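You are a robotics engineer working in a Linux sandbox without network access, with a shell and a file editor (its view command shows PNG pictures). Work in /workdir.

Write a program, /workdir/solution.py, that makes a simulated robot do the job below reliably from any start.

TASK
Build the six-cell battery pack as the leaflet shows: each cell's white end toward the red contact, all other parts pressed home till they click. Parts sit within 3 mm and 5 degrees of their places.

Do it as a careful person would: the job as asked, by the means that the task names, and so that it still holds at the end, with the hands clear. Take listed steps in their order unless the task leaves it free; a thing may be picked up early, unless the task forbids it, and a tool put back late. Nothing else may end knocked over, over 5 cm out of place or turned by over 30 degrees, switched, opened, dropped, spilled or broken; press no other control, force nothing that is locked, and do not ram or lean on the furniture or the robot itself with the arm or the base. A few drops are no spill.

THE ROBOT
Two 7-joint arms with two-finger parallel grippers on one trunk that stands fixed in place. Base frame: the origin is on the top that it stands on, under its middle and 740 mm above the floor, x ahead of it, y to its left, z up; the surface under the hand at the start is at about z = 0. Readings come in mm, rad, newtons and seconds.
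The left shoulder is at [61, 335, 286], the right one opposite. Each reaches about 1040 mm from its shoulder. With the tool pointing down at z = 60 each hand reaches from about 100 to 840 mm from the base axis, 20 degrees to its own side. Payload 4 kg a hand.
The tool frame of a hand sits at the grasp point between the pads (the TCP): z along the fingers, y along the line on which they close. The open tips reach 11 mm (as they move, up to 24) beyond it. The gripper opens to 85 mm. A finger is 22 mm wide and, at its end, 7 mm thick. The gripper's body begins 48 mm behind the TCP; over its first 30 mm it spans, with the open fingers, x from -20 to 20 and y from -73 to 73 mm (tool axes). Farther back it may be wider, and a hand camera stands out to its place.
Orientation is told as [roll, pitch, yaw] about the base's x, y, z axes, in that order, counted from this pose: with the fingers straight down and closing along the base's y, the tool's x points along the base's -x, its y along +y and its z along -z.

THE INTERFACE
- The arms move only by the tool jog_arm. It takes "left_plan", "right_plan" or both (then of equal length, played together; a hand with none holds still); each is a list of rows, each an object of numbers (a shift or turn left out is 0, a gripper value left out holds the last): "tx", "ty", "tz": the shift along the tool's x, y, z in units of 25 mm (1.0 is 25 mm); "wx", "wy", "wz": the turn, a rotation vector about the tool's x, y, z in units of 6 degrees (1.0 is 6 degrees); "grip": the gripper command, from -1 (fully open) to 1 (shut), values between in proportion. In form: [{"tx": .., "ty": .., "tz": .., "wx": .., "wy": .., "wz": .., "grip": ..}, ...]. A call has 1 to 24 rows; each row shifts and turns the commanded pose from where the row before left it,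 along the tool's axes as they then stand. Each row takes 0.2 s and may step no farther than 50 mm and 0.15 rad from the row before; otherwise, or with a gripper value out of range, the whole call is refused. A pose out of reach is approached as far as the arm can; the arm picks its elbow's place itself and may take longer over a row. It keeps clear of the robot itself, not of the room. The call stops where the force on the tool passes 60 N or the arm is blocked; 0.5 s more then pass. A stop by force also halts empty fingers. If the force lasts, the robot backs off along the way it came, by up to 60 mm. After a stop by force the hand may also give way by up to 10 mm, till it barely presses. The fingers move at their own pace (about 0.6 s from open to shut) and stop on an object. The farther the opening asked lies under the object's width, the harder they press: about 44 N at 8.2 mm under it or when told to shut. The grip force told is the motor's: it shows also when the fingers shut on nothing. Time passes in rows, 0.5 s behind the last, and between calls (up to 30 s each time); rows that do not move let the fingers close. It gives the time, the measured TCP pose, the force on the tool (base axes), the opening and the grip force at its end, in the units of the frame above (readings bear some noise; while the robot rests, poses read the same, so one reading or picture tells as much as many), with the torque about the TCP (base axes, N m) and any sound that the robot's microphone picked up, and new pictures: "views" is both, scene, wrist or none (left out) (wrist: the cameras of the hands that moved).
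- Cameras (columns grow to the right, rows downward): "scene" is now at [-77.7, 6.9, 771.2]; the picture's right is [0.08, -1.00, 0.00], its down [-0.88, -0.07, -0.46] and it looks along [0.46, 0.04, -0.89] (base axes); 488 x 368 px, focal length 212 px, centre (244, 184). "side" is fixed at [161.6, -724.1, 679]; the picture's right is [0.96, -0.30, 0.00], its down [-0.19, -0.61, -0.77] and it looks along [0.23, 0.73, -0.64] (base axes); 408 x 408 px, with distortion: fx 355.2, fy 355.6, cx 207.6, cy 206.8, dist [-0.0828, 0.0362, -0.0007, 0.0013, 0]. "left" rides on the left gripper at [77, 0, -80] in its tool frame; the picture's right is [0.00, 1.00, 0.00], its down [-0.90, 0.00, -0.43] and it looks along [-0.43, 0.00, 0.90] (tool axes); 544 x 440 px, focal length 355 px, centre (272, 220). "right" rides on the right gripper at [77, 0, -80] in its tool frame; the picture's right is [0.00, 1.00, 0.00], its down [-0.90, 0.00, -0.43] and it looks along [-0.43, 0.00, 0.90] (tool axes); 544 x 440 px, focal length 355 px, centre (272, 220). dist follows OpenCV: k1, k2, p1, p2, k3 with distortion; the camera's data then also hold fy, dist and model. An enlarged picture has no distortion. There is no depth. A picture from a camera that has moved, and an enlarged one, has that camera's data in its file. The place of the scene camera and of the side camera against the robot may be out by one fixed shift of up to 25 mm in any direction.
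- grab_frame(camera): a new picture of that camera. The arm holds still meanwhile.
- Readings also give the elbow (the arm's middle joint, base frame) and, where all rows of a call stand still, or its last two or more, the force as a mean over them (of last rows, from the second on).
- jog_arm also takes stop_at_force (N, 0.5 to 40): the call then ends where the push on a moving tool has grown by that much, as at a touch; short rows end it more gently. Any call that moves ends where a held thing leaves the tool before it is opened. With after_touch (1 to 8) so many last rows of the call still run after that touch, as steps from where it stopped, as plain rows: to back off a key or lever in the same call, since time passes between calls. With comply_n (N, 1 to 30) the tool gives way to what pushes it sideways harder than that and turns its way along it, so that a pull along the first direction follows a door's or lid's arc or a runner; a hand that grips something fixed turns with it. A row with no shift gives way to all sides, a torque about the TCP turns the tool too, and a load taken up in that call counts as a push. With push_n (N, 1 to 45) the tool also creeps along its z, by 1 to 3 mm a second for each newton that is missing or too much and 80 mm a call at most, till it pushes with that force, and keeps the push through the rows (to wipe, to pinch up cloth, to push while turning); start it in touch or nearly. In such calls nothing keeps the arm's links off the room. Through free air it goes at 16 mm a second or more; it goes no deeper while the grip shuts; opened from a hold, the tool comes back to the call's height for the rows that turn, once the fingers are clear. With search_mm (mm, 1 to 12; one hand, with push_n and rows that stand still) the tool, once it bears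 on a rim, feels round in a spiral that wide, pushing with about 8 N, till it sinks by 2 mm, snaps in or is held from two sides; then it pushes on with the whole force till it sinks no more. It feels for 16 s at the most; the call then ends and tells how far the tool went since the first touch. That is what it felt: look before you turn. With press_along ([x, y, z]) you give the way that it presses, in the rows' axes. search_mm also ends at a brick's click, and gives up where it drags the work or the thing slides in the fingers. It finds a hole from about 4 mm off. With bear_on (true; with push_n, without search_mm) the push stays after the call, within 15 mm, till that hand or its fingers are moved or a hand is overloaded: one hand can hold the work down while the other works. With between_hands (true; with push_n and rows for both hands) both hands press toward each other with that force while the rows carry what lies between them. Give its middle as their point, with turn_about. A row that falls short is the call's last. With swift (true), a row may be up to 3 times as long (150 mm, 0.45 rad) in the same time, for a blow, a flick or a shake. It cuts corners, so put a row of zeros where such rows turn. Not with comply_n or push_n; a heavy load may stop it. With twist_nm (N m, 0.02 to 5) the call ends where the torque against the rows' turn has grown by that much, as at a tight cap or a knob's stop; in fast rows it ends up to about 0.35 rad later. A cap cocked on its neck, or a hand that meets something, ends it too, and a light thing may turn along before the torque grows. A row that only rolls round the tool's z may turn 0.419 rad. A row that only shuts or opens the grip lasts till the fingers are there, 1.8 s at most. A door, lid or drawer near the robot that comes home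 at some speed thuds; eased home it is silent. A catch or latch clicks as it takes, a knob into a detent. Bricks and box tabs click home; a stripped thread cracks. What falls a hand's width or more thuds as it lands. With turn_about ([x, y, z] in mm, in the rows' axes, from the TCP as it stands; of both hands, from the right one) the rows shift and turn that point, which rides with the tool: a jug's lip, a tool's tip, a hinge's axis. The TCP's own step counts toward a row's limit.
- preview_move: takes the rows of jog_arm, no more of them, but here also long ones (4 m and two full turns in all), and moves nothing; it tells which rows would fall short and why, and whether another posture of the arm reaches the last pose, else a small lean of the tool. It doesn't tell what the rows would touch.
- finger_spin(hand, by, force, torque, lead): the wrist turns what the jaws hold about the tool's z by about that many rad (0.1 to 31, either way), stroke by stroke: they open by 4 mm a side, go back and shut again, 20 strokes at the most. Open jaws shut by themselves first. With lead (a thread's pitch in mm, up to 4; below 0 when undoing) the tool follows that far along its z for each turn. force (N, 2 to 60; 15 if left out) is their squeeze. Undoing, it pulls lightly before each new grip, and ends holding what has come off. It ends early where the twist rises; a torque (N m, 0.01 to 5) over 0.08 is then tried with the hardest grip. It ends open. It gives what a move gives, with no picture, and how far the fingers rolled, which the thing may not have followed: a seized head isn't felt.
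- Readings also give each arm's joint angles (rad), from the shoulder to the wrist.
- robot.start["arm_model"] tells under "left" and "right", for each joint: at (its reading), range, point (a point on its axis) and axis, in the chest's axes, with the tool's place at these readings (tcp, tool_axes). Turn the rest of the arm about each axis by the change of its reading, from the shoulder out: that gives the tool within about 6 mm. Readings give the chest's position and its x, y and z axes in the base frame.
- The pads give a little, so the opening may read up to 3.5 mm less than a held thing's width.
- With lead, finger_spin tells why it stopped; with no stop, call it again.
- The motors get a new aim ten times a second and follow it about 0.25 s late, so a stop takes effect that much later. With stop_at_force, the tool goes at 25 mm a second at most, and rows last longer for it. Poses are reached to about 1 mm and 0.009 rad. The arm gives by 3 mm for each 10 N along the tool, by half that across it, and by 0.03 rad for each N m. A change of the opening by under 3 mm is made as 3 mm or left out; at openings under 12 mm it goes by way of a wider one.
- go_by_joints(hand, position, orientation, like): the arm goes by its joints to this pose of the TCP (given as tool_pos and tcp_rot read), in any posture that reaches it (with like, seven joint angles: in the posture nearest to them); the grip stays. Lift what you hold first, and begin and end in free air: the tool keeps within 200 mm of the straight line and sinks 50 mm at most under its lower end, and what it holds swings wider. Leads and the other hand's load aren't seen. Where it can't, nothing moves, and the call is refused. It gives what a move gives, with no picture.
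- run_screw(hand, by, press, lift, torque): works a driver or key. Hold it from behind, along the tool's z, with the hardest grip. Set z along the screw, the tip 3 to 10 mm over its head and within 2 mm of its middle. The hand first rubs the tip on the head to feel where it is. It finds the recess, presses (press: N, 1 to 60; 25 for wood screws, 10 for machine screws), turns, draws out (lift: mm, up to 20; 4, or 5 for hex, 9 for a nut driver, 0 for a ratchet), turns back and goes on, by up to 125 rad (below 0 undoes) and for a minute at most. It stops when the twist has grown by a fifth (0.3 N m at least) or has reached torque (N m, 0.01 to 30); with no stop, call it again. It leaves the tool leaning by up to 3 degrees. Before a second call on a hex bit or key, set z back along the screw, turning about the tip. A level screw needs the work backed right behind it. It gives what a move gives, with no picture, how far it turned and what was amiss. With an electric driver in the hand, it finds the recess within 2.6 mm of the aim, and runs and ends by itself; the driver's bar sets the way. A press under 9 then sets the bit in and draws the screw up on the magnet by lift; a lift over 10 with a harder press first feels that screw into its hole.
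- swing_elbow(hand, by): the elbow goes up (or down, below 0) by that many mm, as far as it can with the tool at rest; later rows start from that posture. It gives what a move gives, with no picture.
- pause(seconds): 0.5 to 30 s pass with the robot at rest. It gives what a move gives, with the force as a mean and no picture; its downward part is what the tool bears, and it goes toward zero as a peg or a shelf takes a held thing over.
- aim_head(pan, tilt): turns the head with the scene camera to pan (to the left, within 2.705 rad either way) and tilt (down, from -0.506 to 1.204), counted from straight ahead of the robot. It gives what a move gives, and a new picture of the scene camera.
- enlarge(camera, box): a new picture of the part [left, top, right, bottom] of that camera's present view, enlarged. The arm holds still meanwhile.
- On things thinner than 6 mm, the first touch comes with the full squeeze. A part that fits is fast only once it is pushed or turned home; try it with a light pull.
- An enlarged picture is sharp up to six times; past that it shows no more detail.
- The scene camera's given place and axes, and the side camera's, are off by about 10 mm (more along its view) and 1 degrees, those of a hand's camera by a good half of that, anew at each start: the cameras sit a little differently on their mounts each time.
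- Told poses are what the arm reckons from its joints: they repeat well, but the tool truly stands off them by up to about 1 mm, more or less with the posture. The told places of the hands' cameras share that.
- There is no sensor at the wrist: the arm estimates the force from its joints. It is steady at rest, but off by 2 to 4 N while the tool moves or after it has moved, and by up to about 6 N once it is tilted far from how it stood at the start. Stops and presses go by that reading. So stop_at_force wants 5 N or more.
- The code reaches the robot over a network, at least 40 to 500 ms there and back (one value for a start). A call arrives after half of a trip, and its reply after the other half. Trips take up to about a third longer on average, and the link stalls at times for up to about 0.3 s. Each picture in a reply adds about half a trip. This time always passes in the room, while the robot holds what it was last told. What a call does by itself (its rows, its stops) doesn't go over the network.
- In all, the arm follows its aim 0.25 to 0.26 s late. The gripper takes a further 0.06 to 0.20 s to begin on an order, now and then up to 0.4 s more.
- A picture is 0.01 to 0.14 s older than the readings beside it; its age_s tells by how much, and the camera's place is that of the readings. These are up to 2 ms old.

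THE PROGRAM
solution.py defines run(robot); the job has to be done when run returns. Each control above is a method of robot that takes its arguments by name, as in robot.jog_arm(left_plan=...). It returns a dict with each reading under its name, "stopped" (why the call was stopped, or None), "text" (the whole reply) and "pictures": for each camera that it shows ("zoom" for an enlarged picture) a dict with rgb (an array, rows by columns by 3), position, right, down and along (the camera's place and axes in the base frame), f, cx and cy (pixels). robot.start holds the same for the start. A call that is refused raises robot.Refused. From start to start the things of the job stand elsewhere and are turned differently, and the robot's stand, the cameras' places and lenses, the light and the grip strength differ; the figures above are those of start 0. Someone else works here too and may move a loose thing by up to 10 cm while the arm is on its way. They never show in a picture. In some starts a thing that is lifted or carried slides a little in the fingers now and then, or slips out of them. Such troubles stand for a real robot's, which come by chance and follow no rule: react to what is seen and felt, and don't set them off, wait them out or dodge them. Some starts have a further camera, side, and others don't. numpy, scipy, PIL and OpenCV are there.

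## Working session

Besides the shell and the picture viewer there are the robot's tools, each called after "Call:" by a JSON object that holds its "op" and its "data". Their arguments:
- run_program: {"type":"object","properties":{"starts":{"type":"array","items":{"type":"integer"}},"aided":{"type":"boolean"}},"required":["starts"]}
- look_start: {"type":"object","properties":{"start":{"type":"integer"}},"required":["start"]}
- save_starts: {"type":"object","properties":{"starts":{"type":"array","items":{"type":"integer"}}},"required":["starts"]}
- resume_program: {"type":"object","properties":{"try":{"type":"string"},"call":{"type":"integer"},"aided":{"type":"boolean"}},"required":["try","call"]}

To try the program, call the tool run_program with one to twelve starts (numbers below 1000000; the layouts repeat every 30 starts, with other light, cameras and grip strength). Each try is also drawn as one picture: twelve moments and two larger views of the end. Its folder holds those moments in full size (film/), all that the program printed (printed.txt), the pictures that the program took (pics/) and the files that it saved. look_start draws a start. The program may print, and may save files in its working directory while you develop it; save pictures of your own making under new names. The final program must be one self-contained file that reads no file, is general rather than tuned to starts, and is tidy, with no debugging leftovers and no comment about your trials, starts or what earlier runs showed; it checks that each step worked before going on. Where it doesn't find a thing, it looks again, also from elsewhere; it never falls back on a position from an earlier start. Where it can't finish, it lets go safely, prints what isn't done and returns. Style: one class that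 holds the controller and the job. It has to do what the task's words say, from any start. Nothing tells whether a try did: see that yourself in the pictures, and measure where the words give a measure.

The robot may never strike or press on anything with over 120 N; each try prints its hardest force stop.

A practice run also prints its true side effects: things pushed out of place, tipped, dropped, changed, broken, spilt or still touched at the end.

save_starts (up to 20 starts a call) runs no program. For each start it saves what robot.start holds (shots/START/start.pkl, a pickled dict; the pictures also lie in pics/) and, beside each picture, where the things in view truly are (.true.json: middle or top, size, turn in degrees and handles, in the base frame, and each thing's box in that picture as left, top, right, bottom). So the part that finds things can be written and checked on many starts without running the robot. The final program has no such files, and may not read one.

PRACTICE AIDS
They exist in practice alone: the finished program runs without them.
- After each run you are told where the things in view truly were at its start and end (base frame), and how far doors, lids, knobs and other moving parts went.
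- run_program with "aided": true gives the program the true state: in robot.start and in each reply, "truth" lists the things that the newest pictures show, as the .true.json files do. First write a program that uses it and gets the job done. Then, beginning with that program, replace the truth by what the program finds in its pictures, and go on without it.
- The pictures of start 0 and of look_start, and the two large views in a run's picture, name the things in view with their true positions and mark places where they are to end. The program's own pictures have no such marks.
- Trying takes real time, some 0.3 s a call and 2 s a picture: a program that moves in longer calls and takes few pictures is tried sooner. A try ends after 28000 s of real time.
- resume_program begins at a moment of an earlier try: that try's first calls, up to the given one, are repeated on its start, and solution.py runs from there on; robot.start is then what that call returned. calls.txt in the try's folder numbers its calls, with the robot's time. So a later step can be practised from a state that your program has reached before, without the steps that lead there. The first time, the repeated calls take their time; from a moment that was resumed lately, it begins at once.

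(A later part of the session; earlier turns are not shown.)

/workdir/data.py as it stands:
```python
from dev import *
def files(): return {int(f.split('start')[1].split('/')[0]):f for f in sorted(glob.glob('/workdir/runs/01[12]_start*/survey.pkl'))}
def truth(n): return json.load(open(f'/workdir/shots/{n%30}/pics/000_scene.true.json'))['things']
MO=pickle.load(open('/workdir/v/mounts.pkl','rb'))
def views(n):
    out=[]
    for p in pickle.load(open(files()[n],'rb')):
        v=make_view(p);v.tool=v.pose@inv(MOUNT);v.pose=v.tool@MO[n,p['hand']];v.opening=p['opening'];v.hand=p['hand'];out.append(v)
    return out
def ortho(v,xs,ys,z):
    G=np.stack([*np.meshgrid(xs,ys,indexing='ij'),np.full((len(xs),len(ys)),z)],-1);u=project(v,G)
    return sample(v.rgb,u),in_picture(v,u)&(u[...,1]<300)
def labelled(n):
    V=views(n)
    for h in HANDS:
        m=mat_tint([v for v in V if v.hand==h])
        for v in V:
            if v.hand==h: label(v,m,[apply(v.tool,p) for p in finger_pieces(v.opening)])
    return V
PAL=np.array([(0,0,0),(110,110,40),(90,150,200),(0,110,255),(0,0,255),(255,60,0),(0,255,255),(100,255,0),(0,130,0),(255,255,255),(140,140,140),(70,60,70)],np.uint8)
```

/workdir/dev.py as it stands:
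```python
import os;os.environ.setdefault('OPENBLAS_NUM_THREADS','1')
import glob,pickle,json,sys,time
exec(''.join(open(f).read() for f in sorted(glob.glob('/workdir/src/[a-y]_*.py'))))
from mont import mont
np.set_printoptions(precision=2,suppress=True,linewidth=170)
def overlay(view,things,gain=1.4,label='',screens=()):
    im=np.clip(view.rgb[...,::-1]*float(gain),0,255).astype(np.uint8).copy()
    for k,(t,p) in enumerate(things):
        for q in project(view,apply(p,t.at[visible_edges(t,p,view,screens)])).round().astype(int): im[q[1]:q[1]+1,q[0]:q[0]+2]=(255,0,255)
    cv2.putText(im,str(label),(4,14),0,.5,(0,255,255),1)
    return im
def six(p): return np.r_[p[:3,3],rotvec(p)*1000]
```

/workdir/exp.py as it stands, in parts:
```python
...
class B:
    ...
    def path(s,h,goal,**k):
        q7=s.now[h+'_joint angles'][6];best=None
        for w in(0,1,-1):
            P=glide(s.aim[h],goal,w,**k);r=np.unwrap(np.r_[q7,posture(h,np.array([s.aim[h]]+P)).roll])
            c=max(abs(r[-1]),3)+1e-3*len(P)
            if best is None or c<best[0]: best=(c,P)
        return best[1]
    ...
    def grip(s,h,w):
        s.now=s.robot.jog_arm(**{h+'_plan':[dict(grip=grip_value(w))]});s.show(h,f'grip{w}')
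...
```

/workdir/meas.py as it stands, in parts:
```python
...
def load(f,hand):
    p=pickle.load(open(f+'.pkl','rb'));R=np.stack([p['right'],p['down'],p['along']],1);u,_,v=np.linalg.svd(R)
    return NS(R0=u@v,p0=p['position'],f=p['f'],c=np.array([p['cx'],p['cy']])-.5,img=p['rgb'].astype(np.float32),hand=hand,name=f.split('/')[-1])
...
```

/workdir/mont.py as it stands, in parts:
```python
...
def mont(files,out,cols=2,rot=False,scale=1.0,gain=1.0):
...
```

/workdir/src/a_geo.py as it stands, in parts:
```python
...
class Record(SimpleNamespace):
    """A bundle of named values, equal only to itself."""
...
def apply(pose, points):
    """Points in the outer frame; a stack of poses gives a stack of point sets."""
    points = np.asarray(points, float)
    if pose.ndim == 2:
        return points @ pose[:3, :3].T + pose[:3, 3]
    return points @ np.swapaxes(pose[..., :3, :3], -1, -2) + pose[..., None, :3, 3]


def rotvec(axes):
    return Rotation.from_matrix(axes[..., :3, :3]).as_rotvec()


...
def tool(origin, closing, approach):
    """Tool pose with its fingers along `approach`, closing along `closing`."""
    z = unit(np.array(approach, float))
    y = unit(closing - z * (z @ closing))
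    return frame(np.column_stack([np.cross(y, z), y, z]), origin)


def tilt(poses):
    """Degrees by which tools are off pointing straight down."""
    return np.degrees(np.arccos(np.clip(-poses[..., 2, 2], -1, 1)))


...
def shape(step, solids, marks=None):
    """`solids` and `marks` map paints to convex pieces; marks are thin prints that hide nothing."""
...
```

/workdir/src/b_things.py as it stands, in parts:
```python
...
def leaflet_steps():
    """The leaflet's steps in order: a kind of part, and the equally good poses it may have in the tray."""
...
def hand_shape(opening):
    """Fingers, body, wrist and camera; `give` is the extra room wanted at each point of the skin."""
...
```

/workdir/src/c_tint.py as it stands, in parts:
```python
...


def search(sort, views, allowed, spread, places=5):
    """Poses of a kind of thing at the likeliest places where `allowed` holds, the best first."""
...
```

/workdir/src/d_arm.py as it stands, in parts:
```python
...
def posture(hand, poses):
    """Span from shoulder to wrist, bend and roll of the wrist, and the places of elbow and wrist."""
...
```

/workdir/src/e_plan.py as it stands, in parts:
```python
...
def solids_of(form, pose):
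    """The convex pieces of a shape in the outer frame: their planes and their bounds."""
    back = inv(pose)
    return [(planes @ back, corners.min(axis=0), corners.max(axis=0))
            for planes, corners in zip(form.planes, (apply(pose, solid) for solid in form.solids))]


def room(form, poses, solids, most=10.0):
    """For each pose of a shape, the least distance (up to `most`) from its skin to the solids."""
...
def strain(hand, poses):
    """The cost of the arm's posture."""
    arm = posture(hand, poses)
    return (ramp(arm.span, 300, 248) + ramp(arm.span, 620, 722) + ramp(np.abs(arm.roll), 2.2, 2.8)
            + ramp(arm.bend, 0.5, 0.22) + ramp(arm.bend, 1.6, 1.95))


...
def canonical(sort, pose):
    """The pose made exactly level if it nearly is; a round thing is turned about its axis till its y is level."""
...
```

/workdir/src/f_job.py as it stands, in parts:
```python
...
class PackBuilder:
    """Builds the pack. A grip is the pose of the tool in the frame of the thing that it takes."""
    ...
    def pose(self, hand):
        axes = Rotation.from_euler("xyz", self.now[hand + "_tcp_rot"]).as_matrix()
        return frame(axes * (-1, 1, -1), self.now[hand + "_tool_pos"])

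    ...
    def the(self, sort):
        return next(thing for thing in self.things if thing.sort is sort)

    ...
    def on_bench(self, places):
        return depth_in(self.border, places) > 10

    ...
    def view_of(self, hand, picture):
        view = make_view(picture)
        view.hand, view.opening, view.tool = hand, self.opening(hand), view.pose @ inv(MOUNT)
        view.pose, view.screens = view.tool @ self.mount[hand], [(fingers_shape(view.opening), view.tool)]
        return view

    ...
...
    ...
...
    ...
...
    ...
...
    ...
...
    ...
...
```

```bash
        self.mount[hand] = inv(fit(forms, np.eye(4), frames, reaches, slack)[0]) @ self.mount[hand]
        for view in views:
            view.pose = view.tool @ self.mount[view.hand]

    def calibrate(self, views):
        for hand in HANDS:
            own = [view for view in views if view.hand == hand]
            self.mat[hand] = mat_tint(own)
            narrow = min(own, key=lambda view: abs(view.opening - 40))
            pads, _ = find_pads(Record(**{**vars(narrow), "pose": MOUNT, "screens": []}), pads_shape(narrow.opening))
            self.mount[hand] = inv(pads) @ MOUNT
            self.fit_mount(hand, views, [], (1, 0.7, 0.5, 0.4), (3, 3, 3, 0.02, 0.02, 0.02))
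        self.take_stock(views, ((TRAY, 1), (LID, 1), (BLOCK, 1)))
        for reaches in ((5, 4, 3), (3, 2), (3, 2), (2, 1.5), (1.5, 1), (1, 1)):
            for thing in self.lying():
                thing.pose, _ = fit(thing.sort.shape, thing.pose, showing(views, thing.sort.shape, thing.pose),
                                    reaches, (3, 3, 1e-3, 1e-5, 1e-5, 0.02))
            for hand in HANDS:
                self.fit_mount(hand, views, self.lying(), np.minimum(reaches, 2), (2, 2, 2, 0.01, 0.01, 0.01))

    def take_stock(self, views, stock):
        """Find the things in the survey's pictures, and mark where the hands must not go."""
        strike_out([self.paint(view) for view in views], TRUNK.shape, np.eye(4))
        self.things, (self.border, far, left) = [], mat_border(views)
        tall = [block((far - 3, far + 300), pm(1200), (0, 1000)), block((430, far), (left - 3, left + 500), (0, 800))]
        for sort, count in stock:
            found = search(sort, views, self.on_bench, spread_of(sort, len(sort.rests) > 1 or sort is PIN), count + 3)
            if sort is BOARD and not self.the(HOLDER).lost:
                found.append(self.the(HOLDER).pose @ shift(8.5 * Z) @ spin(Z, 90))
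            for _ in range(count):
                found.sort(key=lambda pose: likeness(sort, pose, views))
                lost = not found or likeness(sort, found[-1], views) < (0.1 if sort.shape.radius < 60 else -0.1)
                self.things.append(Record(sort=sort, pose=None if lost else found.pop(), lost=lost, home=False))
                if not lost:
                    strike_out(views, sort.shape, self.things[-1].pose)
            if sort is RAIL and not self.the(RAIL).lost and not self.the(TRAY).lost:
                rail = max((self.the(RAIL).pose @ half for half in HALF_TURN),
                           key=lambda pose: pose[:3, 1] @ (pose[:3, 3] - self.the(TRAY).pose[:3, 3]))
                self.border = np.vstack([self.border, np.array([0, 1, 0, 0]) @ inv(rail)])
                tall += [apply(rail, block(pm(272), (near, 500), (0, top))) for near, top in ((35, 120), (170, 275))]
        self.keep_out = solids_of(TRUNK.shape, np.eye(4)) + solids_of(bulk(tall), np.eye(4))

    def viewpoint(self, part, views, distance, hands=HANDS):
        """The hand and the pose that show most of what the views have not shown of a part."""
        form, middle = part.sort.shape, apply(part.pose, part.sort.shape.middle)
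        spots, normals = apply(part.pose, form.spots[:200]), form.normals[:200] @ part.pose[:3, :3].T
        screens, solids = self.screens(part, middle), self.solids()

        def facing(eye):
            hidden = np.any([screened(*screen, spots, eye) for screen in screens], axis=0)
            return np.maximum(np.sum(normals * unit(eye - spots), axis=1), 0) * ~hidden
        eyes = [view.pose[:3, 3] for view in views]
        known = np.max([facing(eye) for eye in eyes] + [np.zeros(len(spots))], axis=0)
        poses, costs = [], []
        for yaw, slant in itertools.product(range(0, 360, 20), (25, 42) if distance < 250 else (12, 28)):
            eye = apply(shift(middle) @ spin(Z, yaw) @ spin(Y, -slant), distance * Z)
            cost = 9 * any(np.linalg.norm(eye - other) < 0.4 * distance for other in eyes)
            cost -= 40 * np.mean(np.maximum(facing(eye) - known, 0))
            for pitch in (pitch for pitch in (-15, 0, 15) if 10 <= slant + pitch <= 43):
                poses.append(downward(eye, yaw, pitch) @ shift(-MOUNT[:3, 3]))
                costs.append(cost + abs(pitch) / 20)
        poses = np.array(poses)
        gaps = np.minimum(room(hand_shape(85), poses, solids, 15), headroom(hand_shape(85), poses))
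        costs = {hand: costs + ramp(gaps, 15, 6) + strain(hand, poses)
                 + 0.5 * np.abs(posture(hand, poses).roll - self.now[hand + "_joint angles"][6])
                 + np.linalg.norm(poses[:, :3, 3] - self.pose(hand)[:3, 3], axis=1) / 500 for hand in hands}
        hand = min(hands, key=lambda hand: costs[hand].min())
        if np.isfinite(costs[hand].min()):
            return hand, poses[np.argmin(costs[hand])]
        if distance > 420:
            raise Mishap("there is no place to look at it from")
        return self.viewpoint(part, views, distance + 70)

    def look_at(self, part, views, distance, margin):
        hand, pose = self.viewpoint(part, views, distance, [views[-1].hand] if views else HANDS)
        self.park(OTHER[hand])
        self.travel(hand, pose, 85)
        return self.look(hand, apply(part.pose, part.sort.shape.corners), margin)

    def seek(self, part):
        """Find a part anew: round the place where it was last, else all over the bench."""
        sort = Record(**{**vars(part.sort), "rests": LYING + UPRIGHT + [spin(X, 180)], "heights": (0, 12, 24)})
        for turn_by in (None, 0, 45):
            if turn_by is not None:
                self.park("left"), self.park("right")
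                views = [self.paint(view) for view in self.survey(turn_by)]
            elif part.pose is not None:
                part.pose, views = above(part.pose, 10 - apply(part.pose, sort.shape.middle)[2]), []
                for _ in range(3):
                    views.append(self.look_at(part, views, 330, 400))
            else:
                continue
            strike_out(views, TRUNK.shape, np.eye(4))
            for thing in self.lying(part):
                strike_out(views, thing.sort.shape, thing.pose)
            found = search(sort, views, self.on_bench, spread_of(sort, True), 4)
            if found and likeness(sort, found[0], views) > (0.3 if turn_by is None else 0.1):
                part.pose, part.lost = found[0], False
                return
        raise Mishap("it is nowhere to be seen")

    def locate(self, part, views):
        """Fit a part to close views; tells whether they bear it out."""
        sort, form = part.sort, part.sort.shape
        screens = self.screens(part, apply(part.pose, form.middle))
        starts = [part.pose, *climb(form, np.array([part.pose] * 2), views, spread_of(sort, True))]
        slack = (4, 4, 4, 0.2, 0.2, 0.2)
        fits = [fit(form, canonical(sort, start) @ guise, views, reaches, slack, screens)
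                for start in starts for guise in sort.guises for reaches in [(2.5, 1.5, 1, 0.7, 0.5, 0.4)]]
        pose, support = max(fits, key=lambda found: found[1] + likeness(sort, found[0], views))
        if support < 0.35 or likeness(sort, pose, views) < 0.1:
            return False
        part.pose = canonical(sort, pose)
        return True

    def examine(self, part):
        """Get the exact pose of a loose part; tells whether it is known which of its sides is the top."""
        distance = max(165, 2.2 * part.sort.shape.radius)
        for _ in range(3):
            if part.lost:
                self.seek(part)
            views = []
            for _ in range(2):
                views.append(self.look_at(part, views, distance, 12))
            if self.locate(part, views):
                break
            part.lost = True
        else:
            raise Mishap("the pictures do not bear out where it lies")
        while part.sort in (FUSE, SWITCH):
            side = contact_side(part.pose, views, self.screens(part, part.pose[:3, 3]))
            if side is not None:
                part.pose = part.pose @ side
                break
            if len(views) == 4:
                return False
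            views.append(self.look_at(part, views, distance, 12))
        return True

    def refit(self, hand, part, pose, slack):
        """Where this hand's camera sees a part that should be at about this pose."""
        form = part.sort.shape
        view = self.look(hand, apply(pose, form.corners))
        found, support = fit(form, pose, [view], (2.5, 1.5, 1, 0.7, 0.5, 0.4), slack,
                             self.screens(part, apply(pose, form.middle)))
        if support < 0.3 or likeness(part.sort, found, [view]) < 0.05:
            raise Mishap("it is not where it was")
        return found

    def measure_hold(self, hand):
        """See how the part sits in the fingers."""
        hold, pose = self.held[hand], self.held_pose(hand)
        sort, form = hold.part.sort, hold.part.sort.shape
        view = self.look(hand, apply(pose, form.corners))
        axes, swivel = view.tool[:3, :3], min(0.3, 8 / form.radius)
        starts = [pose, *climb(form, np.array([pose] * 2), [view], np.array([4, 0, 4, 0, swivel, 0]), 14, axes)]
        fits = [fit(form, start, [view], (2, 1.2, 0.8, 0.6, 0.4, 0.4), (3, 0.5, 3, 0.02, swivel / 2, 0.02), basis=axes)
                for start in starts]
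        pose, support = max(fits, key=lambda found: found[1] + likeness(sort, found[0], [view]) / 2)
        hold.sure = support > 0.3
        if not hold.sure:
            raise Mishap("it is not plain how it sits in the fingers")
        hold.grip = inv(pose) @ view.tool

    def guide(self, part):
        """The thing that a part is lined up with, and the tray's frame in that thing's."""
        return (self.the(LID), shift(-22 * Z)) if part.sort is PIN else (self.the(TRAY), np.eye(4))

    def sight_seat(self, hand, part, seat):
        """The pose of a seat as this hand's camera sees it from here, and the picture."""
        guide, tray = self.guide(part)
        expected = guide.pose @ tray @ seat
        view = self.look(hand, apply(expected, part.sort.shape.corners), 25)
        pose, support = fit(guide.sort.shape, guide.pose, [view], (2, 1.2, 0.8, 0.6, 0.4, 0.4),
                            (1.5, 1.5, 1, 0.003, 0.003, 0.006), self.screens(guide, expected[:3, 3]))
        if support < 0.2:
            raise Mishap("its place can't be made out")
        return pose @ tray @ seat, view

    # ---- planning

    def seating(self, hand, part, seats, width, grips, least):
        """For each grip, the cost of seating the part with it, and the best seat."""
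        tools = above(self.the(TRAY).pose @ seats, 0 if part.sort.clicks else CELL_DROP)[:, None] @ grips
        costs = ramp(tilt(tools), 0, 22)
        if np.isfinite(costs).any():
            costs = costs + strain(hand, tools) + strain(hand, above(tools, 35))
            free = np.isfinite(costs)
            costs[free] += gap_cost(gripping_room(width, tools[free], self.solids(part)), least)
        return costs.min(axis=0), costs.argmin(axis=0)

    def takeovers(self, hand, part, seats):
        """Grips from the top with which a hand could seat the part: widths, grips and costs."""
        options = []
        for faces in part.sort.pinches:
            grips, costs = grips_on(part.sort, faces)
            index = np.flatnonzero(tilt(grips) < 1)
            index = index[spares_itself(part.sort, faces.width, grips[index])]
            costs = costs[index] + self.seating(hand, part, seats, faces.width, grips[index], 0.5)[0]
            order, chosen = [k for k in np.argsort(costs) if np.isfinite(costs[k])], []
            for k in order:
                kinds = [grips[index[j], :3] - grips[index[k], :3] for j in chosen]
                if all(np.abs(d[:, :3]).max() > 1 or abs(d[2, 3]) > 0.4 or np.abs(d[:2, 3]).max() > 6 for d in kinds):
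                    chosen.append(k)
            if chosen:
                options.append((faces.width, grips[index[chosen[:24]]], costs[chosen[:24]]))
        return options

    def meeting(self, giver, part, grips, widths):
        """The cost and the pose of the part for a change of hands with these two grips."""
        taker, (given, taken) = OTHER[giver], grips
        up, across = -unit(given[:3, 2] + taken[:3, 2]), unit(taken[:3, 2] - given[:3, 2])
        across = across if taker == "right" else -across
        places, costs = meeting_places()
        poses = places @ inv(frame(np.column_stack([np.cross(across, up), across, up]), part.sort.shape.middle))
        over_tray = np.all(np.abs(apply(inv(self.the(TRAY).pose), places[:, :3, 3])[:, :2]) < (175, 70), axis=1)
        costs = costs + 2 * over_tray + sum(np.maximum(strain(hand, poses @ grip), strain(hand, behind(poses @ grip, 45)))
                                            for hand, grip in zip((giver, taker), grips))
        best = np.argsort(costs)[:40]
        best = best[np.isfinite(costs[best])]
        solids = self.solids(part)
        loads = [(hand_shape(open_for(width)), grip) for width, grip in zip(widths, grips)] + [(part.sort.shape, np.eye(4))]
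        for k in best:
            if all(min(room(form, poses[k] @ place, solids, 16)[0], headroom(form, poses[k] @ place)) > 15
                   for form, place in loads):
                return costs[k], poses[k]
        return np.inf, None

    def plan_handover(self, giver, part, width, grip, takeovers, least, bound=np.inf):
        """The best way, if any costs less than `bound`, to pass on a part that is held with this grip."""
        options, best = [], None
        for other_width, grips, costs in takeovers:
            apartness = grips[:, :3, 2] @ grip[:3, 2]
            index = np.flatnonzero((costs < bound) & (apartness < 0.6) & (apartness > -0.75))
            costs = costs[index] + 2 * gap_cost(hands_room((width, grip), (other_width, grips[index])), least)
            options += [(cost, other_width, other) for cost, other in zip(costs, grips[index])]
        tried = []
        for cost, other_width, other in sorted(options, key=lambda option: option[0]):
            if cost < bound and not any(np.allclose(other[:3, :3], axes) for axes in tried):
                tried.append(other[:3, :3])
                more, place = self.meeting(giver, part, (grip, other), (width, other_width))
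                if cost + more < bound:
                    bound = cost + more
                    best = Record(cost=bound, place=place, grip=other, width=other_width)
        return best

    def pick_options(self, part):
        """The grips with which a hand can take the part from where it lies, the best first."""
        sort, solids, options = part.sort, self.solids(part), []
        floor = apply(part.pose, sort.shape.corners)[:, 2].min()
        floor = floor if floor < 2 else 0
        rolls = [np.eye(4)] if sort.axis is None else [spin(sort.axis, angle) for angle in (0, 15, -15, 30, -30)]
        for roll, faces in itertools.product(rolls, sort.pinches):
            pose, (grips, costs) = part.pose @ roll, grips_on(sort, faces)
            index = np.flatnonzero(tilt(pose @ grips) < 50)
            tools = pose @ grips[index]
            low = np.minimum(*(headroom(hand_shape(w), tools) for w in (faces.width, open_for(faces.width))))
            costs = costs[index] + (tilt(tools) / 22) ** 2 + np.where(low < floor + 0.6, np.inf, 0)
            for hand in HANDS:
                own = costs + np.maximum(strain(hand, tools), strain(hand, behind(tools, 40)))
                best = np.argsort(own)[:1200]
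                best = best[np.isfinite(own[best])]
                best = best[spares_itself(sort, faces.width, grips[index[best]])]
                own = own[best] + gap_cost(gripping_room(faces.width, tools[best], solids), 0.5)
                options += [Record(cost=cost, hand=hand, pose=pose, grip=grip, width=faces.width)
                            for cost, grip in zip(own, grips[index[best]]) if np.isfinite(cost)]
        return sorted(options, key=lambda option: option.cost)

    def plan_pick(self, part, seats):
        """The pick that leads on best: straight to the seat, by the other hand, or else to a free spot."""
        options = self.pick_options(part)
        if not options:
            raise Mishap("there is no room to grip it")
        best, bound = options[0], options[0].cost + 22
        if seats is None:
            return best
        for hand, width in {(option.hand, option.width) for option in options}:
            group = [option for option in options if (option.hand, option.width) == (hand, width)]
            costs = self.seating(hand, part, seats, width, np.array([option.grip for option in group]), 0.5)[0]
            for option, cost in zip(group, costs):
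                if option.cost + cost < bound:
                    best, bound = option, option.cost + cost
        if bound > options[0].cost + 8:
            takeovers = {hand: self.takeovers(OTHER[hand], part, seats) for hand in HANDS}
            for option in options:
                plan = self.plan_handover(option.hand, part, option.width, option.grip, takeovers[option.hand],
                                          1.2, bound - option.cost - 5)
                if plan:
                    best, bound = option, option.cost + plan.cost + 5
        return best

    def plan_put_down(self, hand):
        """A tool pose that lays the held part on a free spot within reach of both hands."""
        hold, start = self.held[hand], self.pose(hand)
        form, solids, fingers = hold.part.sort.shape, self.solids(), hand_shape(open_for(hold.width))
        rests = hold.part.sort.rests + ([spin(Y, -90)] if hold.part.sort is PIN else [])
        lean = min((rest @ hold.grip for rest in rests), key=tilt)
        if tilt(lean) > 35:
            lean = turn(swing(lean[:3, 2], -Z) * (1 - 35 / tilt(lean))) @ lean
        lean = shift(-apply(lean @ inv(hold.grip), form.middle)) @ lean
        lean = above(lean, -min(headroom(form, lean @ inv(hold.grip)), headroom(fingers, lean)))
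        options = grid(range(200, 520, 30), range(-330, 360, 30), range(0, 360, 30))
        options = options[self.on_bench(options * (1, 1, 0))]
        tools = stack(np.radians(options[:, 2:]) * Z, options * (1, 1, 0)) @ lean
        centres = stack(0 * options, options * (1, 1, 0)) @ downward(30 * Z)
        costs = strain(hand, tools) + np.linalg.norm(tools[:, :3, 3] - start[:3, 3], axis=1) / 300 + sum(
            ramp(np.abs(posture(each, centres).span - 480), 100, 260).clip(0, 8) for each in HANDS)
        index = np.flatnonzero(np.isfinite(costs))
        gaps = room(form, tools[index] @ inv(hold.grip), solids, 40)
        costs = costs[index] + ramp(gaps, 40, 6) * 2
        for k in np.argsort(costs)[:100]:
            if np.isfinite(costs[k]) and gripping_room(hold.width, tools[index[k], None], solids)[0] > 2.9:
                return tools[index[k]]
        raise Mishap("there is no free spot to lay it on")

    # ---- handling

    def take(self, hand, part, pose, grip, width):
        """From just before the part: go in and shut the fingers on it."""
        goal = pose @ grip
        if self.creep(hand, behind(goal, 14), 5):
            self.settle(hand, behind(goal, 14))
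            if self.creep(hand, goal, 3):
                self.settle(hand, goal, 1)
        if apart(self.pose(hand), goal)[0] < 2.5:
            grip = inv(pose) @ self.pose(hand)
            self.set_opening(hand, 0)
            if max(width - 3.5, 2) <= self.opening(hand) <= width + 1.5:
                self.held[hand] = Record(part=part, grip=grip, width=width, opening=self.opening(hand), sure=True)
                return
            self.set_opening(hand, max(open_for(width), self.opening(hand) + 6))
        self.withdraw(hand, -40 * goal[:3, 2])
        raise Mishap("the fingers did not get hold of it")

    def let_go(self, hand):
        hold, pose = self.held[hand], self.pose(hand)
        hold.part.pose, self.held[hand] = self.held_pose(hand), None
        self.set_opening(hand, open_for(hold.width))
        self.withdraw(hand, -45 * pose[:3, 2])

    def pick(self, part, seats):
        plan = self.plan_pick(part, seats)
        self.park(OTHER[plan.hand])
        self.travel(plan.hand, behind(plan.pose @ plan.grip, 40), open_for(plan.width))
        pose = self.refit(plan.hand, part, plan.pose, (2, 2, 1, 0.004, 0.004, 0.04))
        self.take(plan.hand, part, pose, plan.grip, plan.width)
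        self.held[plan.hand].sure = seats is not None
        self.withdraw(plan.hand, 45 * Z)
        if seats is not None:
            self.measure_hold(plan.hand)

    def hand_over(self, giver, plan):
        taker, hold = OTHER[giver], self.held[giver]
        self.park(taker)
        self.travel(giver, plan.place @ hold.grip)
        self.travel(taker, behind(self.held_pose(giver) @ plan.grip, 45), open_for(plan.width))
        self.measure_hold(giver)
        if hands_room((hold.width, hold.grip), (plan.width, plan.grip[None]))[0] < 0.2:
            raise Mishap("it has slid in the fingers")
        pose = self.refit(taker, hold.part, self.held_pose(giver), (1.5, 1.5, 1.5, 0.02, 0.02, 0.02))
        self.take(taker, hold.part, pose, plan.grip, plan.width)
        self.let_go(giver)
        self.park(giver)
        self.measure_hold(taker)

    def put_down(self, hand):
        part, goal = self.held[hand].part, self.plan_put_down(hand)
        self.park(OTHER[hand])
        self.travel(hand, above(goal, 40))
        self.creep(hand, goal, 3)
        self.let_go(hand)
        part.pose = canonical(part.sort, part.pose)

    def insert(self, hand, seat):
        """Bring the held part down into its seat and let go; tells whether it clicked."""
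        hold, part = self.held[hand], self.held[hand].part
        expected, heights = self.the(TRAY).pose @ seat, np.arange(30.0)
        tight = room(part.sort.shape, np.array([above(expected, h) for h in heights]), self.solids(), 3) < 1.5
        entry = heights[tight].max(initial=5)
        self.park(OTHER[hand])
        self.travel(hand, above(expected @ hold.grip, 32))
        self.measure_hold(hand)
        if not np.isfinite(self.seating(hand, part, seat[None], hold.width, hold.grip[None], -4)[0][0]):
            raise Mishap("it has slid in the fingers")
        goal, clicks = self.sight_seat(hand, part, seat)[0] @ hold.grip, self.clicks
        self.settle(hand, above(goal, 32), 1)
        if self.creep(hand, above(goal, entry + 2), 5):
            self.settle(hand, above(goal, entry + 2), 5)
            self.creep(hand, above(goal, -0.5 if part.sort.clicks else CELL_DROP), 2)

        def short():
            return self.pose(hand)[2, 3] - goal[2, 3]
        if short() > max(entry - 5, 4.5):
            self.push(hand, 12, search_mm=3)
        if short() > max(entry - 5, 4.5):
            self.withdraw(hand, 35 * Z)
            raise Mishap("it caught on the rim of its seat")
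        for force in PUSHES if part.sort.clicks else ():
            if self.clicks == clicks:
                self.push(hand, force)
        self.let_go(hand)
        return self.clicks > clicks

    def offset_from(self, hand, part, seat):
        """Look at a part that is in or on its seat: how far it is off (mm and degrees)."""
        target, view = self.sight_seat(hand, part, seat)
        form, screens = part.sort.shape, self.screens(part, target[:3, 3])
        slack = (1.5, 1.5, 3, *[min(0.08, 3 / form.radius)] * 3)
        fits = [fit(form, above(target, height), [view], (2, 1.2, 0.8, 0.6, 0.4, 0.4), slack, screens) for height in (0, 4)]
        pose, support = max(fits, key=lambda found: found[1])
        if support < 0.25:
            part.lost = True
            raise Mishap("it is not in its seat")
        part.pose = self.the(TRAY).pose @ seat @ inv(target) @ pose
        return apart(target, pose)

    def press(self, hand, part, top):
        """Press on a place of a part with the shut fingers; tells whether it clicked."""
        place, clicks = apply(part.pose, top), self.clicks
        yaw = np.degrees(np.arctan2(part.pose[1, 0], part.pose[0, 0]))
        options = grid((0, -2, 2), range(0, 360, 90))
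        tools = np.array([behind(downward(place + aside * part.pose[:3, 0], yaw + angle), tip_reach(0))
                          for aside, angle in options])
        costs = (strain(hand, tools) - room(hand_shape(0), tools, self.solids(part), 3) + 0.2 * np.abs(options[:, 0])
                 + 0.3 * np.abs(posture(hand, tools).roll - self.now[hand + "_joint angles"][6]))
        goal = tools[np.argmin(costs)]
        self.travel(hand, above(goal, 25), 0)
        self.settle(hand, above(goal, 25), 2)
        self.creep(hand, above(goal, -6), 3)
        for force in PUSHES if part.sort.clicks else PUSHES[:2]:
            if self.clicks == clicks:
                self.push(hand, force)
        self.withdraw(hand, 45 * Z)
        return self.clicks > clicks

    def finish(self, hand, part, seat, clicked):
        """Press home a part that is in its seat, if it needs it; tells whether it sits as it should."""
        distance, angle = self.offset_from(hand, part, seat)
        for top in part.sort.tops:
            if (not clicked or distance > 1.5) and distance < 9 and angle < 12:
                clicked = self.press(hand, part, top) or clicked
                distance, angle = self.offset_from(hand, part, seat)
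        return distance < 2.2 and angle < 4

    def advance(self, part, seats):
        """Take a part one step toward its seat; gives the seat once it is home."""
        if not self.holder(part):
            self.pick(part, seats if self.examine(part) else None)
        hand = self.holder(part)
        hold = self.held[hand]
        if hold.sure:
            cost, seat = (value[0] for value in self.seating(hand, part, seats, hold.width, hold.grip[None], -2.5))
            if np.isfinite(cost):
                return seats[seat] if self.finish(hand, part, seats[seat], self.insert(hand, seats[seat])) else None
            plan = self.plan_handover(hand, part, hold.width, hold.grip, self.takeovers(OTHER[hand], part, seats), 0.8)
            if plan:
                return self.hand_over(hand, plan)
        return self.put_down(hand)

    def mount_part(self, sort, seats):
        """Bring a part of this kind into its seat; tells whether that worked."""
        part = min((thing for thing in self.things if thing.sort is sort and not thing.home), key=lambda thing: thing.lost)
        for _ in range(14):
            try:
                seat = self.advance(part, seats)
            except (Mishap, self.robot.Refused) as mishap:
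                print(f"{sort.name}: {mishap}")
                continue
            if seat is not None:
                part.pose, part.home = self.the(TRAY).pose @ seat, True
                return True
        return False

    def find_bench(self):
        views = [self.view_of(hand, self.robot.start["pictures"][hand]) for hand in HANDS]
        for turn_by in (0, 45):
            views += self.survey(turn_by)
            self.calibrate(views)
            self.take_stock(views, STOCK)
            if not any(self.the(sort).lost for sort in FIXTURES):
                break
        tray = self.the(TRAY)
        if not tray.lost:
            tray.pose, _ = fit(TRAY.shape, tray.pose, showing(views, TRAY.shape, tray.pose), (4, 3, 2, 1.5, 1, 1),
                               (3, 3, 1e-3, 1e-5, 1e-5, 0.02))
        return not tray.lost

    def clear_away(self):
        for hand in HANDS:
            try:
                if self.held[hand]:
                    self.put_down(hand)
                self.park(hand)
            except (Mishap, self.robot.Refused) as mishap:
                print(f"{hand} hand: {mishap}")

    def run(self):
        steps = leaflet_steps()
        if self.find_bench():
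            while steps and self.mount_part(*steps[0]):
                print(f"{steps.pop(0)[0].name}: in place")
        self.clear_away()
        print("Not done: " + ", ".join(sort.name for sort, _ in steps) if steps else "The pack is built.")


def run(robot):
    PackBuilder(robot).run()
E
python - <<'E'
s=open('/workdir/src/d_arm.py').read()
s=s.replace('''def as_rows(start, poses):''','''def detour(start, goal, level, bulge, windings):
    """A path that rises to a level, bulges sideways on its way, and rests at its corners."""
    first, last = (above(pose, max(level - pose[2, 3], 0)) for pose in (start, goal))
    path = glide(first, last, windings, stride=30 if bulge.any() else 45)
    count = max(len(path), int(np.pi * np.linalg.norm(bulge) / 18) + 1)
    path = glide(first, last, windings, count=count)
    path = [shift(bulge * np.sin(np.pi * (k + 1) / count)) @ pose for k, pose in enumerate(path)]
    return ((glide(start, first) + [first] if level > start[2, 3] else []) + path
            + ([last] + glide(last, goal) if level > goal[2, 3] else []))


def as_rows(start, poses):''')
s=s.replace("def glide(start, goal, windings=0, stride=45.0, sweep=0.14):","def glide(start, goal, windings=0, stride=45.0, sweep=0.14, count=1):")
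s=s.replace("np.hypot(np.linalg.norm(lean), roll) / sweep, 1)))","np.hypot(np.linalg.norm(lean), roll) / sweep, count)))")
s=s.replace('''    path = glide(first, last, windings, stride=30 if bulge.any() else 45)
    count = max(len(path), int(np.pi * np.linalg.norm(bulge) / 18) + 1)
    path = glide(first, last, windings, count=count)
    path = [shift(bulge * np.sin(np.pi * (k + 1) / count)) @ pose for k, pose in enumerate(path)]
''','''    longest = np.linalg.norm(last[:3, 3] - first[:3, 3]) + np.pi * np.linalg.norm(bulge)
    path = glide(first, last, windings, count=max(longest / 45, 1))
    path = [shift(bulge * np.sin(np.pi * (k + 1) / len(path))) @ pose for k, pose in enumerate(path)]
''')
s=s.replace('''    return [frame((turn(lean * s) @ start @ turn(Z * roll * s))[:3, :3], start[:3, 3] + s * way)
            for s in np.arange(1, count + 1) / count]''','''    shares = np.arange(1, count + 1)[:, None] / count
    poses = stack(shares * lean, 0 * shares) @ start @ stack(shares * roll * Z, 0 * shares)
    poses[:, :3, 3] = start[:3, 3] + shares * way
    return list(poses)''')
open('/workdir/src/d_arm.py','w').write(s)

s=open('/workdir/src/c_tint.py').read()
s=s.replace('''        pose = climb(form, np.array(starts), showing(views, form, starts[0]), spread)[0]
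        found.append((likeness(sort, pose, views), pose))
    return sorted(found, key=lambda entry: -entry[0])
''','''        pose = climb(form, np.array(starts), showing(views, form, starts[0]), spread)[0]
        found.append(max((pose @ guise for guise in sort.guises), key=lambda pose: likeness(sort, pose, views)))
    return sorted(found, key=lambda pose: -likeness(sort, pose, views))
''')
s=s.replace('''def search(sort, views, allowed, spread, places=5):
    """Poses of a kind of thing at the likeliest places where `allowed` holds, the best first."""
    form, poses, found = sort.shape, seeds(sort, views, allowed), []
''','''def spread_of(sort, may_lean):
    """The first steps of a climb."""
    radius = sort.shape.radius
    step = np.clip(radius / 10, 3, 8)
    return np.array([step, step, *(may_lean * np.array([step, 0.35 if radius < 60 else 0.03, 0.35])), step / radius])


def search(sort, views, allowed, spread, places=5):
    """Poses of a kind of thing at the likeliest places where `allowed` holds, the best first."""
    form, poses, found = sort.shape, seeds(sort, views, allowed), []
''')
s=s.replace('''    """Lines round the mat, as planes."""''','''    """Lines round the mat, as planes, and its greatest x and y."""''')
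s=s.replace('''    return np.insert(ConvexHull(np.vstack(seen)).equations, 2, 0, axis=1)
''','''    hull = ConvexHull(np.vstack(seen))
    return np.insert(hull.equations, 2, 0, axis=1), *hull.max_bound


def contact_side(pose, views, screens):
    """The turn that brings the narrow face of a fuse that has the two contacts to the top; None if unsure."""
    sides = [spin(X, angle) for angle in range(0, 360, 90)]
    spots = grid((-0.4, 0, 0.4), (-5.7, -5, -4.3, -1.5, 0, 1.5, 4.3, 5, 5.7), (9.5,))
    marks = []
    for side in sides:
        points, seen = apply(pose @ side, spots), []
        for view in views:
            eye, pixels = view.pose[:3, 3], project(view, points)
            facing = unit(eye - points.mean(axis=0)) @ (pose @ side)[:3, 2]
            if facing > 0.25 and in_picture(view, pixels).all() and not any(
                    screened(*screen, points, eye).any() for screen in screens + view.screens):
                left, middle, right = np.log(sample(view.rgb, pixels[None]).reshape(3, 3, 3, 3).mean(axis=(0, 2)) + 8)
                seen.append((facing, min(np.linalg.norm(left - middle), np.linalg.norm(right - middle))
                             - np.linalg.norm(left - right) / 2))
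        marks.append(max(seen, default=(0, np.nan))[1])
    marks = np.array(marks)
    shown = np.sort(marks[~np.isnan(marks)])
    if len(shown) and shown[-1] > 0.1 + (max(shown[-2], 0) if len(shown) > 1 else 0):
        return sides[np.nanargmax(marks)]
    return sides[np.argmax(np.isnan(marks))] if len(shown) == 3 and shown[-1] < 0.04 else None
''')
open('/workdir/src/c_tint.py','w').write(s)
E
```

```text
[-0.01 -0.04  0.02 -0.26  0.08  0.41] [0.33 0.56 0.62 1.14 1.11 1.04] [0.65 3.49 3.44 3.34 3.04 2.58]
[354.8 272.  220.  440.  544.  247.2] [354.8 272.  220.  440.  544.  352.2]
{'position': array([ 370.4, -420.7,  407.6]), 'right': array([-0.,  1., -0.]), 'down': array([0.9 , 0.  , 0.43]), 'along': array([ 0.43, -0.  , -0.9 ]), 'f': 354.8, 'cx': 272.0, 'cy': 220.0, 'age_s': 0.037} [0.0, 0.0, 0.0]
```

```bash
cd /workdir; cat > offline.py <<'E'
from data import *
def builder(n):
    f=f'/tmp/b{n}.pkl'
    start=pickle.load(open(f'/workdir/shots/{n}/start.pkl','rb'))
    b=PackBuilder(Record(start=start));V=[]
    for p in pickle.load(open(files()[n],'rb')):
        b.now=dict(b.now);b.now[p['hand']+'_opening']=p['opening'];V.append(b.view_of(p['hand'],p))
    b.survey=lambda t=0:V[2:] if not t else []
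    b.robot.start=dict(start,pictures={v.hand:p for v,p in zip(V,pickle.load(open(files()[n],'rb'))[:2])})
    b.find_bench();return b,V
def plans(n):
    t=time.time();b,V=builder(n);print(n,'stock',round(time.time()-t),[x.sort.name for x in b.things if x.lost],end=' ')
    for sort,seats in leaflet_steps():
        part=next(x for x in b.things if x.sort is sort and not x.home);t=time.time()
        if part.lost: part.home=True;continue
        part.pose=canonical(sort,part.pose)
        try:
            p=b.plan_pick(part,seats);c=b.seating(p.hand,part,seats,p.width,p.grip[None],.5)[0][0];m='D'
            if not np.isfinite(c):
                h=b.plan_handover(p.hand,part,p.width,p.grip,b.takeovers(OTHER[p.hand],part,seats),.8);m,c=('H%d'%h.width,h.cost) if h else ('RELAY',0)
            print('%s:%s%d t%d %.0f%s %.0f(%ds)|'%(sort.name.split()[-1][:2],p.hand[0],p.width,tilt(p.pose@p.grip),p.cost,m,c,time.time()-t),end='')
        except Mishap as e: print(sort.name,'FAIL',apply(part.pose,sort.shape.middle),end='|')
        part.pose,part.home=b.the(TRAY).pose@seats[0],True
    print(flush=True)
if __name__=='__main__':
    for n in sys.argv[1:]: plans(int(n))
E
time python offline.py 0
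```

```text
0 stock 14 [] br:r52 t0 0RELAY 0(2s)|br:r52 t9 1RELAY 0(2s)|br:l52 t6 0RELAY 0(2s)|br:r52 t8 6RELAY 0(2s)|ce:l18 t0 6RELAY 0(1s)|ce:r18 t0 6RELAY 0(1s)|ce:r18 t0 5RELAY 0(1s)|ce:l18 t0 5RELAY 0(1s)|ce:l18 t15 10RELAY 0(1s)|ce:l18 t0 8RELAY 0(1s)|board FAIL [553.57  43.68   5.57]|sw:l19 t0 0RELAY 0(5s)|fu:r19 t0 0RELAY 0(5s)|li:r60 t0 1RELAY 0(0s)|pi:r13 t5 2RELAY 0(10s)|pi:l5 t14 9H13 5(12s)|
real	1m7.778s
user	1m3.352s
sys	0m4.535s
```

```bash
cd /workdir; cat >> offline.py <<'E'
def cached(n):
    f=f'/tmp/b{n}.pkl';K={s.name:s for s,_ in STOCK}
    if not os.path.exists(f):
        b,V=builder(n);pickle.dump(([(t.sort.name,t.pose,t.lost) for t in b.things],b.keep_out,b.border,b.mount),open(f,'wb'))
    b=PackBuilder(Record(start=pickle.load(open(f'/workdir/shots/{n}/start.pkl','rb'))))
    T,b.keep_out,b.border,b.mount=pickle.load(open(f,'rb'));b.things=[Record(sort=K[s],pose=p,lost=l,home=False) for s,p,l in T]
    return b
E
python - <<'E'
import re
s=open('/workdir/offline.py').read()
i=s.index("if __name__");j=s.index("def cached")
s=s[:i]+s[j:]+s[i:j]
s=s.replace("b,V=builder(n);print(n,'stock'","b=cached(n);print(n,'stock'")
open('/workdir/offline.py','w').write(s)
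E
python - <<'E'
from offline import *
b=cached(0)
for t in b.things: print(t.sort.name,t.pose[:3,3],end=';')
print([(l,h) for _,l,h in b.keep_out[4:]])
sort,seats=leaflet_steps()[2];part=b.the(sort)
g=at=tool((0,0,25),X,-Z);T=b.the(TRAY).pose@seats[0]@g
print(T,strain('left',T),strain('right',T),posture('left',T))
for t in b.things: print(t.sort.name,room(hand_shape(13),T,solids_of(t.sort.shape,t.pose)),end=';')
print(room(hand_shape(13),T,b.keep_out))
E
```

```text
tray [419.91  14.92  -0.  ];rail [ 516.42 -416.91    0.  ];leaflet [ 384.84 -112.8     0.  ];lid [630.09 -56.46   0.  ];cell [366.42 283.58  17.1 ];cell [319.07 293.03  17.1 ];cell [271.44 301.49  17.1 ];cell [383.57 375.4   17.1 ];cell [288.27 392.84  17.1 ];cell [334.75 383.82  17.1 ];contact block [332.46 333.98  -0.  ];cell rack [574.12  37.98   0.  ];board holder [529.4  -14.94   0.  ];board [565.68  43.71   8.67];red bridge [ 582.54 -256.58    1.92];blue bridge [ 565.17 -324.05    2.89];white bridge [ 209.81 -235.61    3.39];white bridge [ 592.51 -169.13    7.34];yellow fuse [189.79  92.93   2.37];thermal switch [ 271.14 -267.89    3.27];pin [ 513.65 -196.88    5.65];pin [ 270.81 -227.09    6.46];[(array([  786.14, -1200.  ,     0.  ]), array([1089.14, 1200.  , 1000.  ])), (array([430.  , 457.45,   0.  ]), array([789.14, 960.45, 800.  ])), (array([ 244.54, -917.84,    0.  ]), array([ 790.13, -450.98,  120.  ])), (array([ 245.01, -917.84,    0.  ]), array([ 790.13, -585.98,  275.  ]))]
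[[  1.     0.     0.   419.92]
 [  0.    -1.     0.   -21.08]
 [  0.    -0.    -1.    47.5 ]
 [  0.     0.     0.     1.  ]] 0.0 0.0 Record(span=np.float64(507.78035171086646), bend=np.float64(0.73774219191467), roll=np.float64(-0.7730810751846735), elbow=array([268.54, 126.58, 589.65]), wrist=array([419.92, -21.08, 357.  ]))
tray [2.01];rail [10.];leaflet [-51.02];lid [10.];cell [10.];cell [10.];cell [10.];cell [10.];cell [10.];cell [10.];contact block [10.];cell rack [10.];board holder [10.];board [10.];red bridge [10.];blue bridge [10.];white bridge [10.];white bridge [10.];yellow fuse [10.];thermal switch [10.];pin [10.];pin [10.];[10.]
```

```bash
cd /workdir; python - <<'E'
s=open('/workdir/src/f_job.py').read()
s=s.replace('''            found = search(sort, views, self.on_bench, spread_of(sort, len(sort.rests) > 1 or sort is PIN), count + 3)
''','''            nearest = self.the(TRAY).pose[0, 3] if sort is LEAFLET and not self.the(TRAY).lost else -np.inf
            found = search(sort, views, lambda places: self.on_bench(places) & (places[:, 0] > nearest),
                           spread_of(sort, len(sort.rests) > 1 or sort is PIN), count + 3)
''')
open('/workdir/src/f_job.py','w').write(s)
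E
rm /tmp/b*.pkl; cat > /tmp/l.py <<'E'
import sys;sys.path.insert(0,'/workdir')
from offline import *
ims=[]
for n in (27,0):
    b,V=builder(n);L=b.the(LEAFLET).pose;print(apply(inv(b.the(TRAY).pose),L[:3,3]),np.degrees(rotvec(L)))
    ims+=[overlay(V[i],[(LEAFLET.shape,L)],1.1) for i in (0,2,4,5,10,11)]
mont(ims,'/workdir/v/a.png',4,scale=.7)
E
python /tmp/l.py
```

```text
[-85.44 242.66   0.  ] [  0.     0.   -85.95]
[  5.72 261.15   0.  ] [  0.     0.   -89.83]
```

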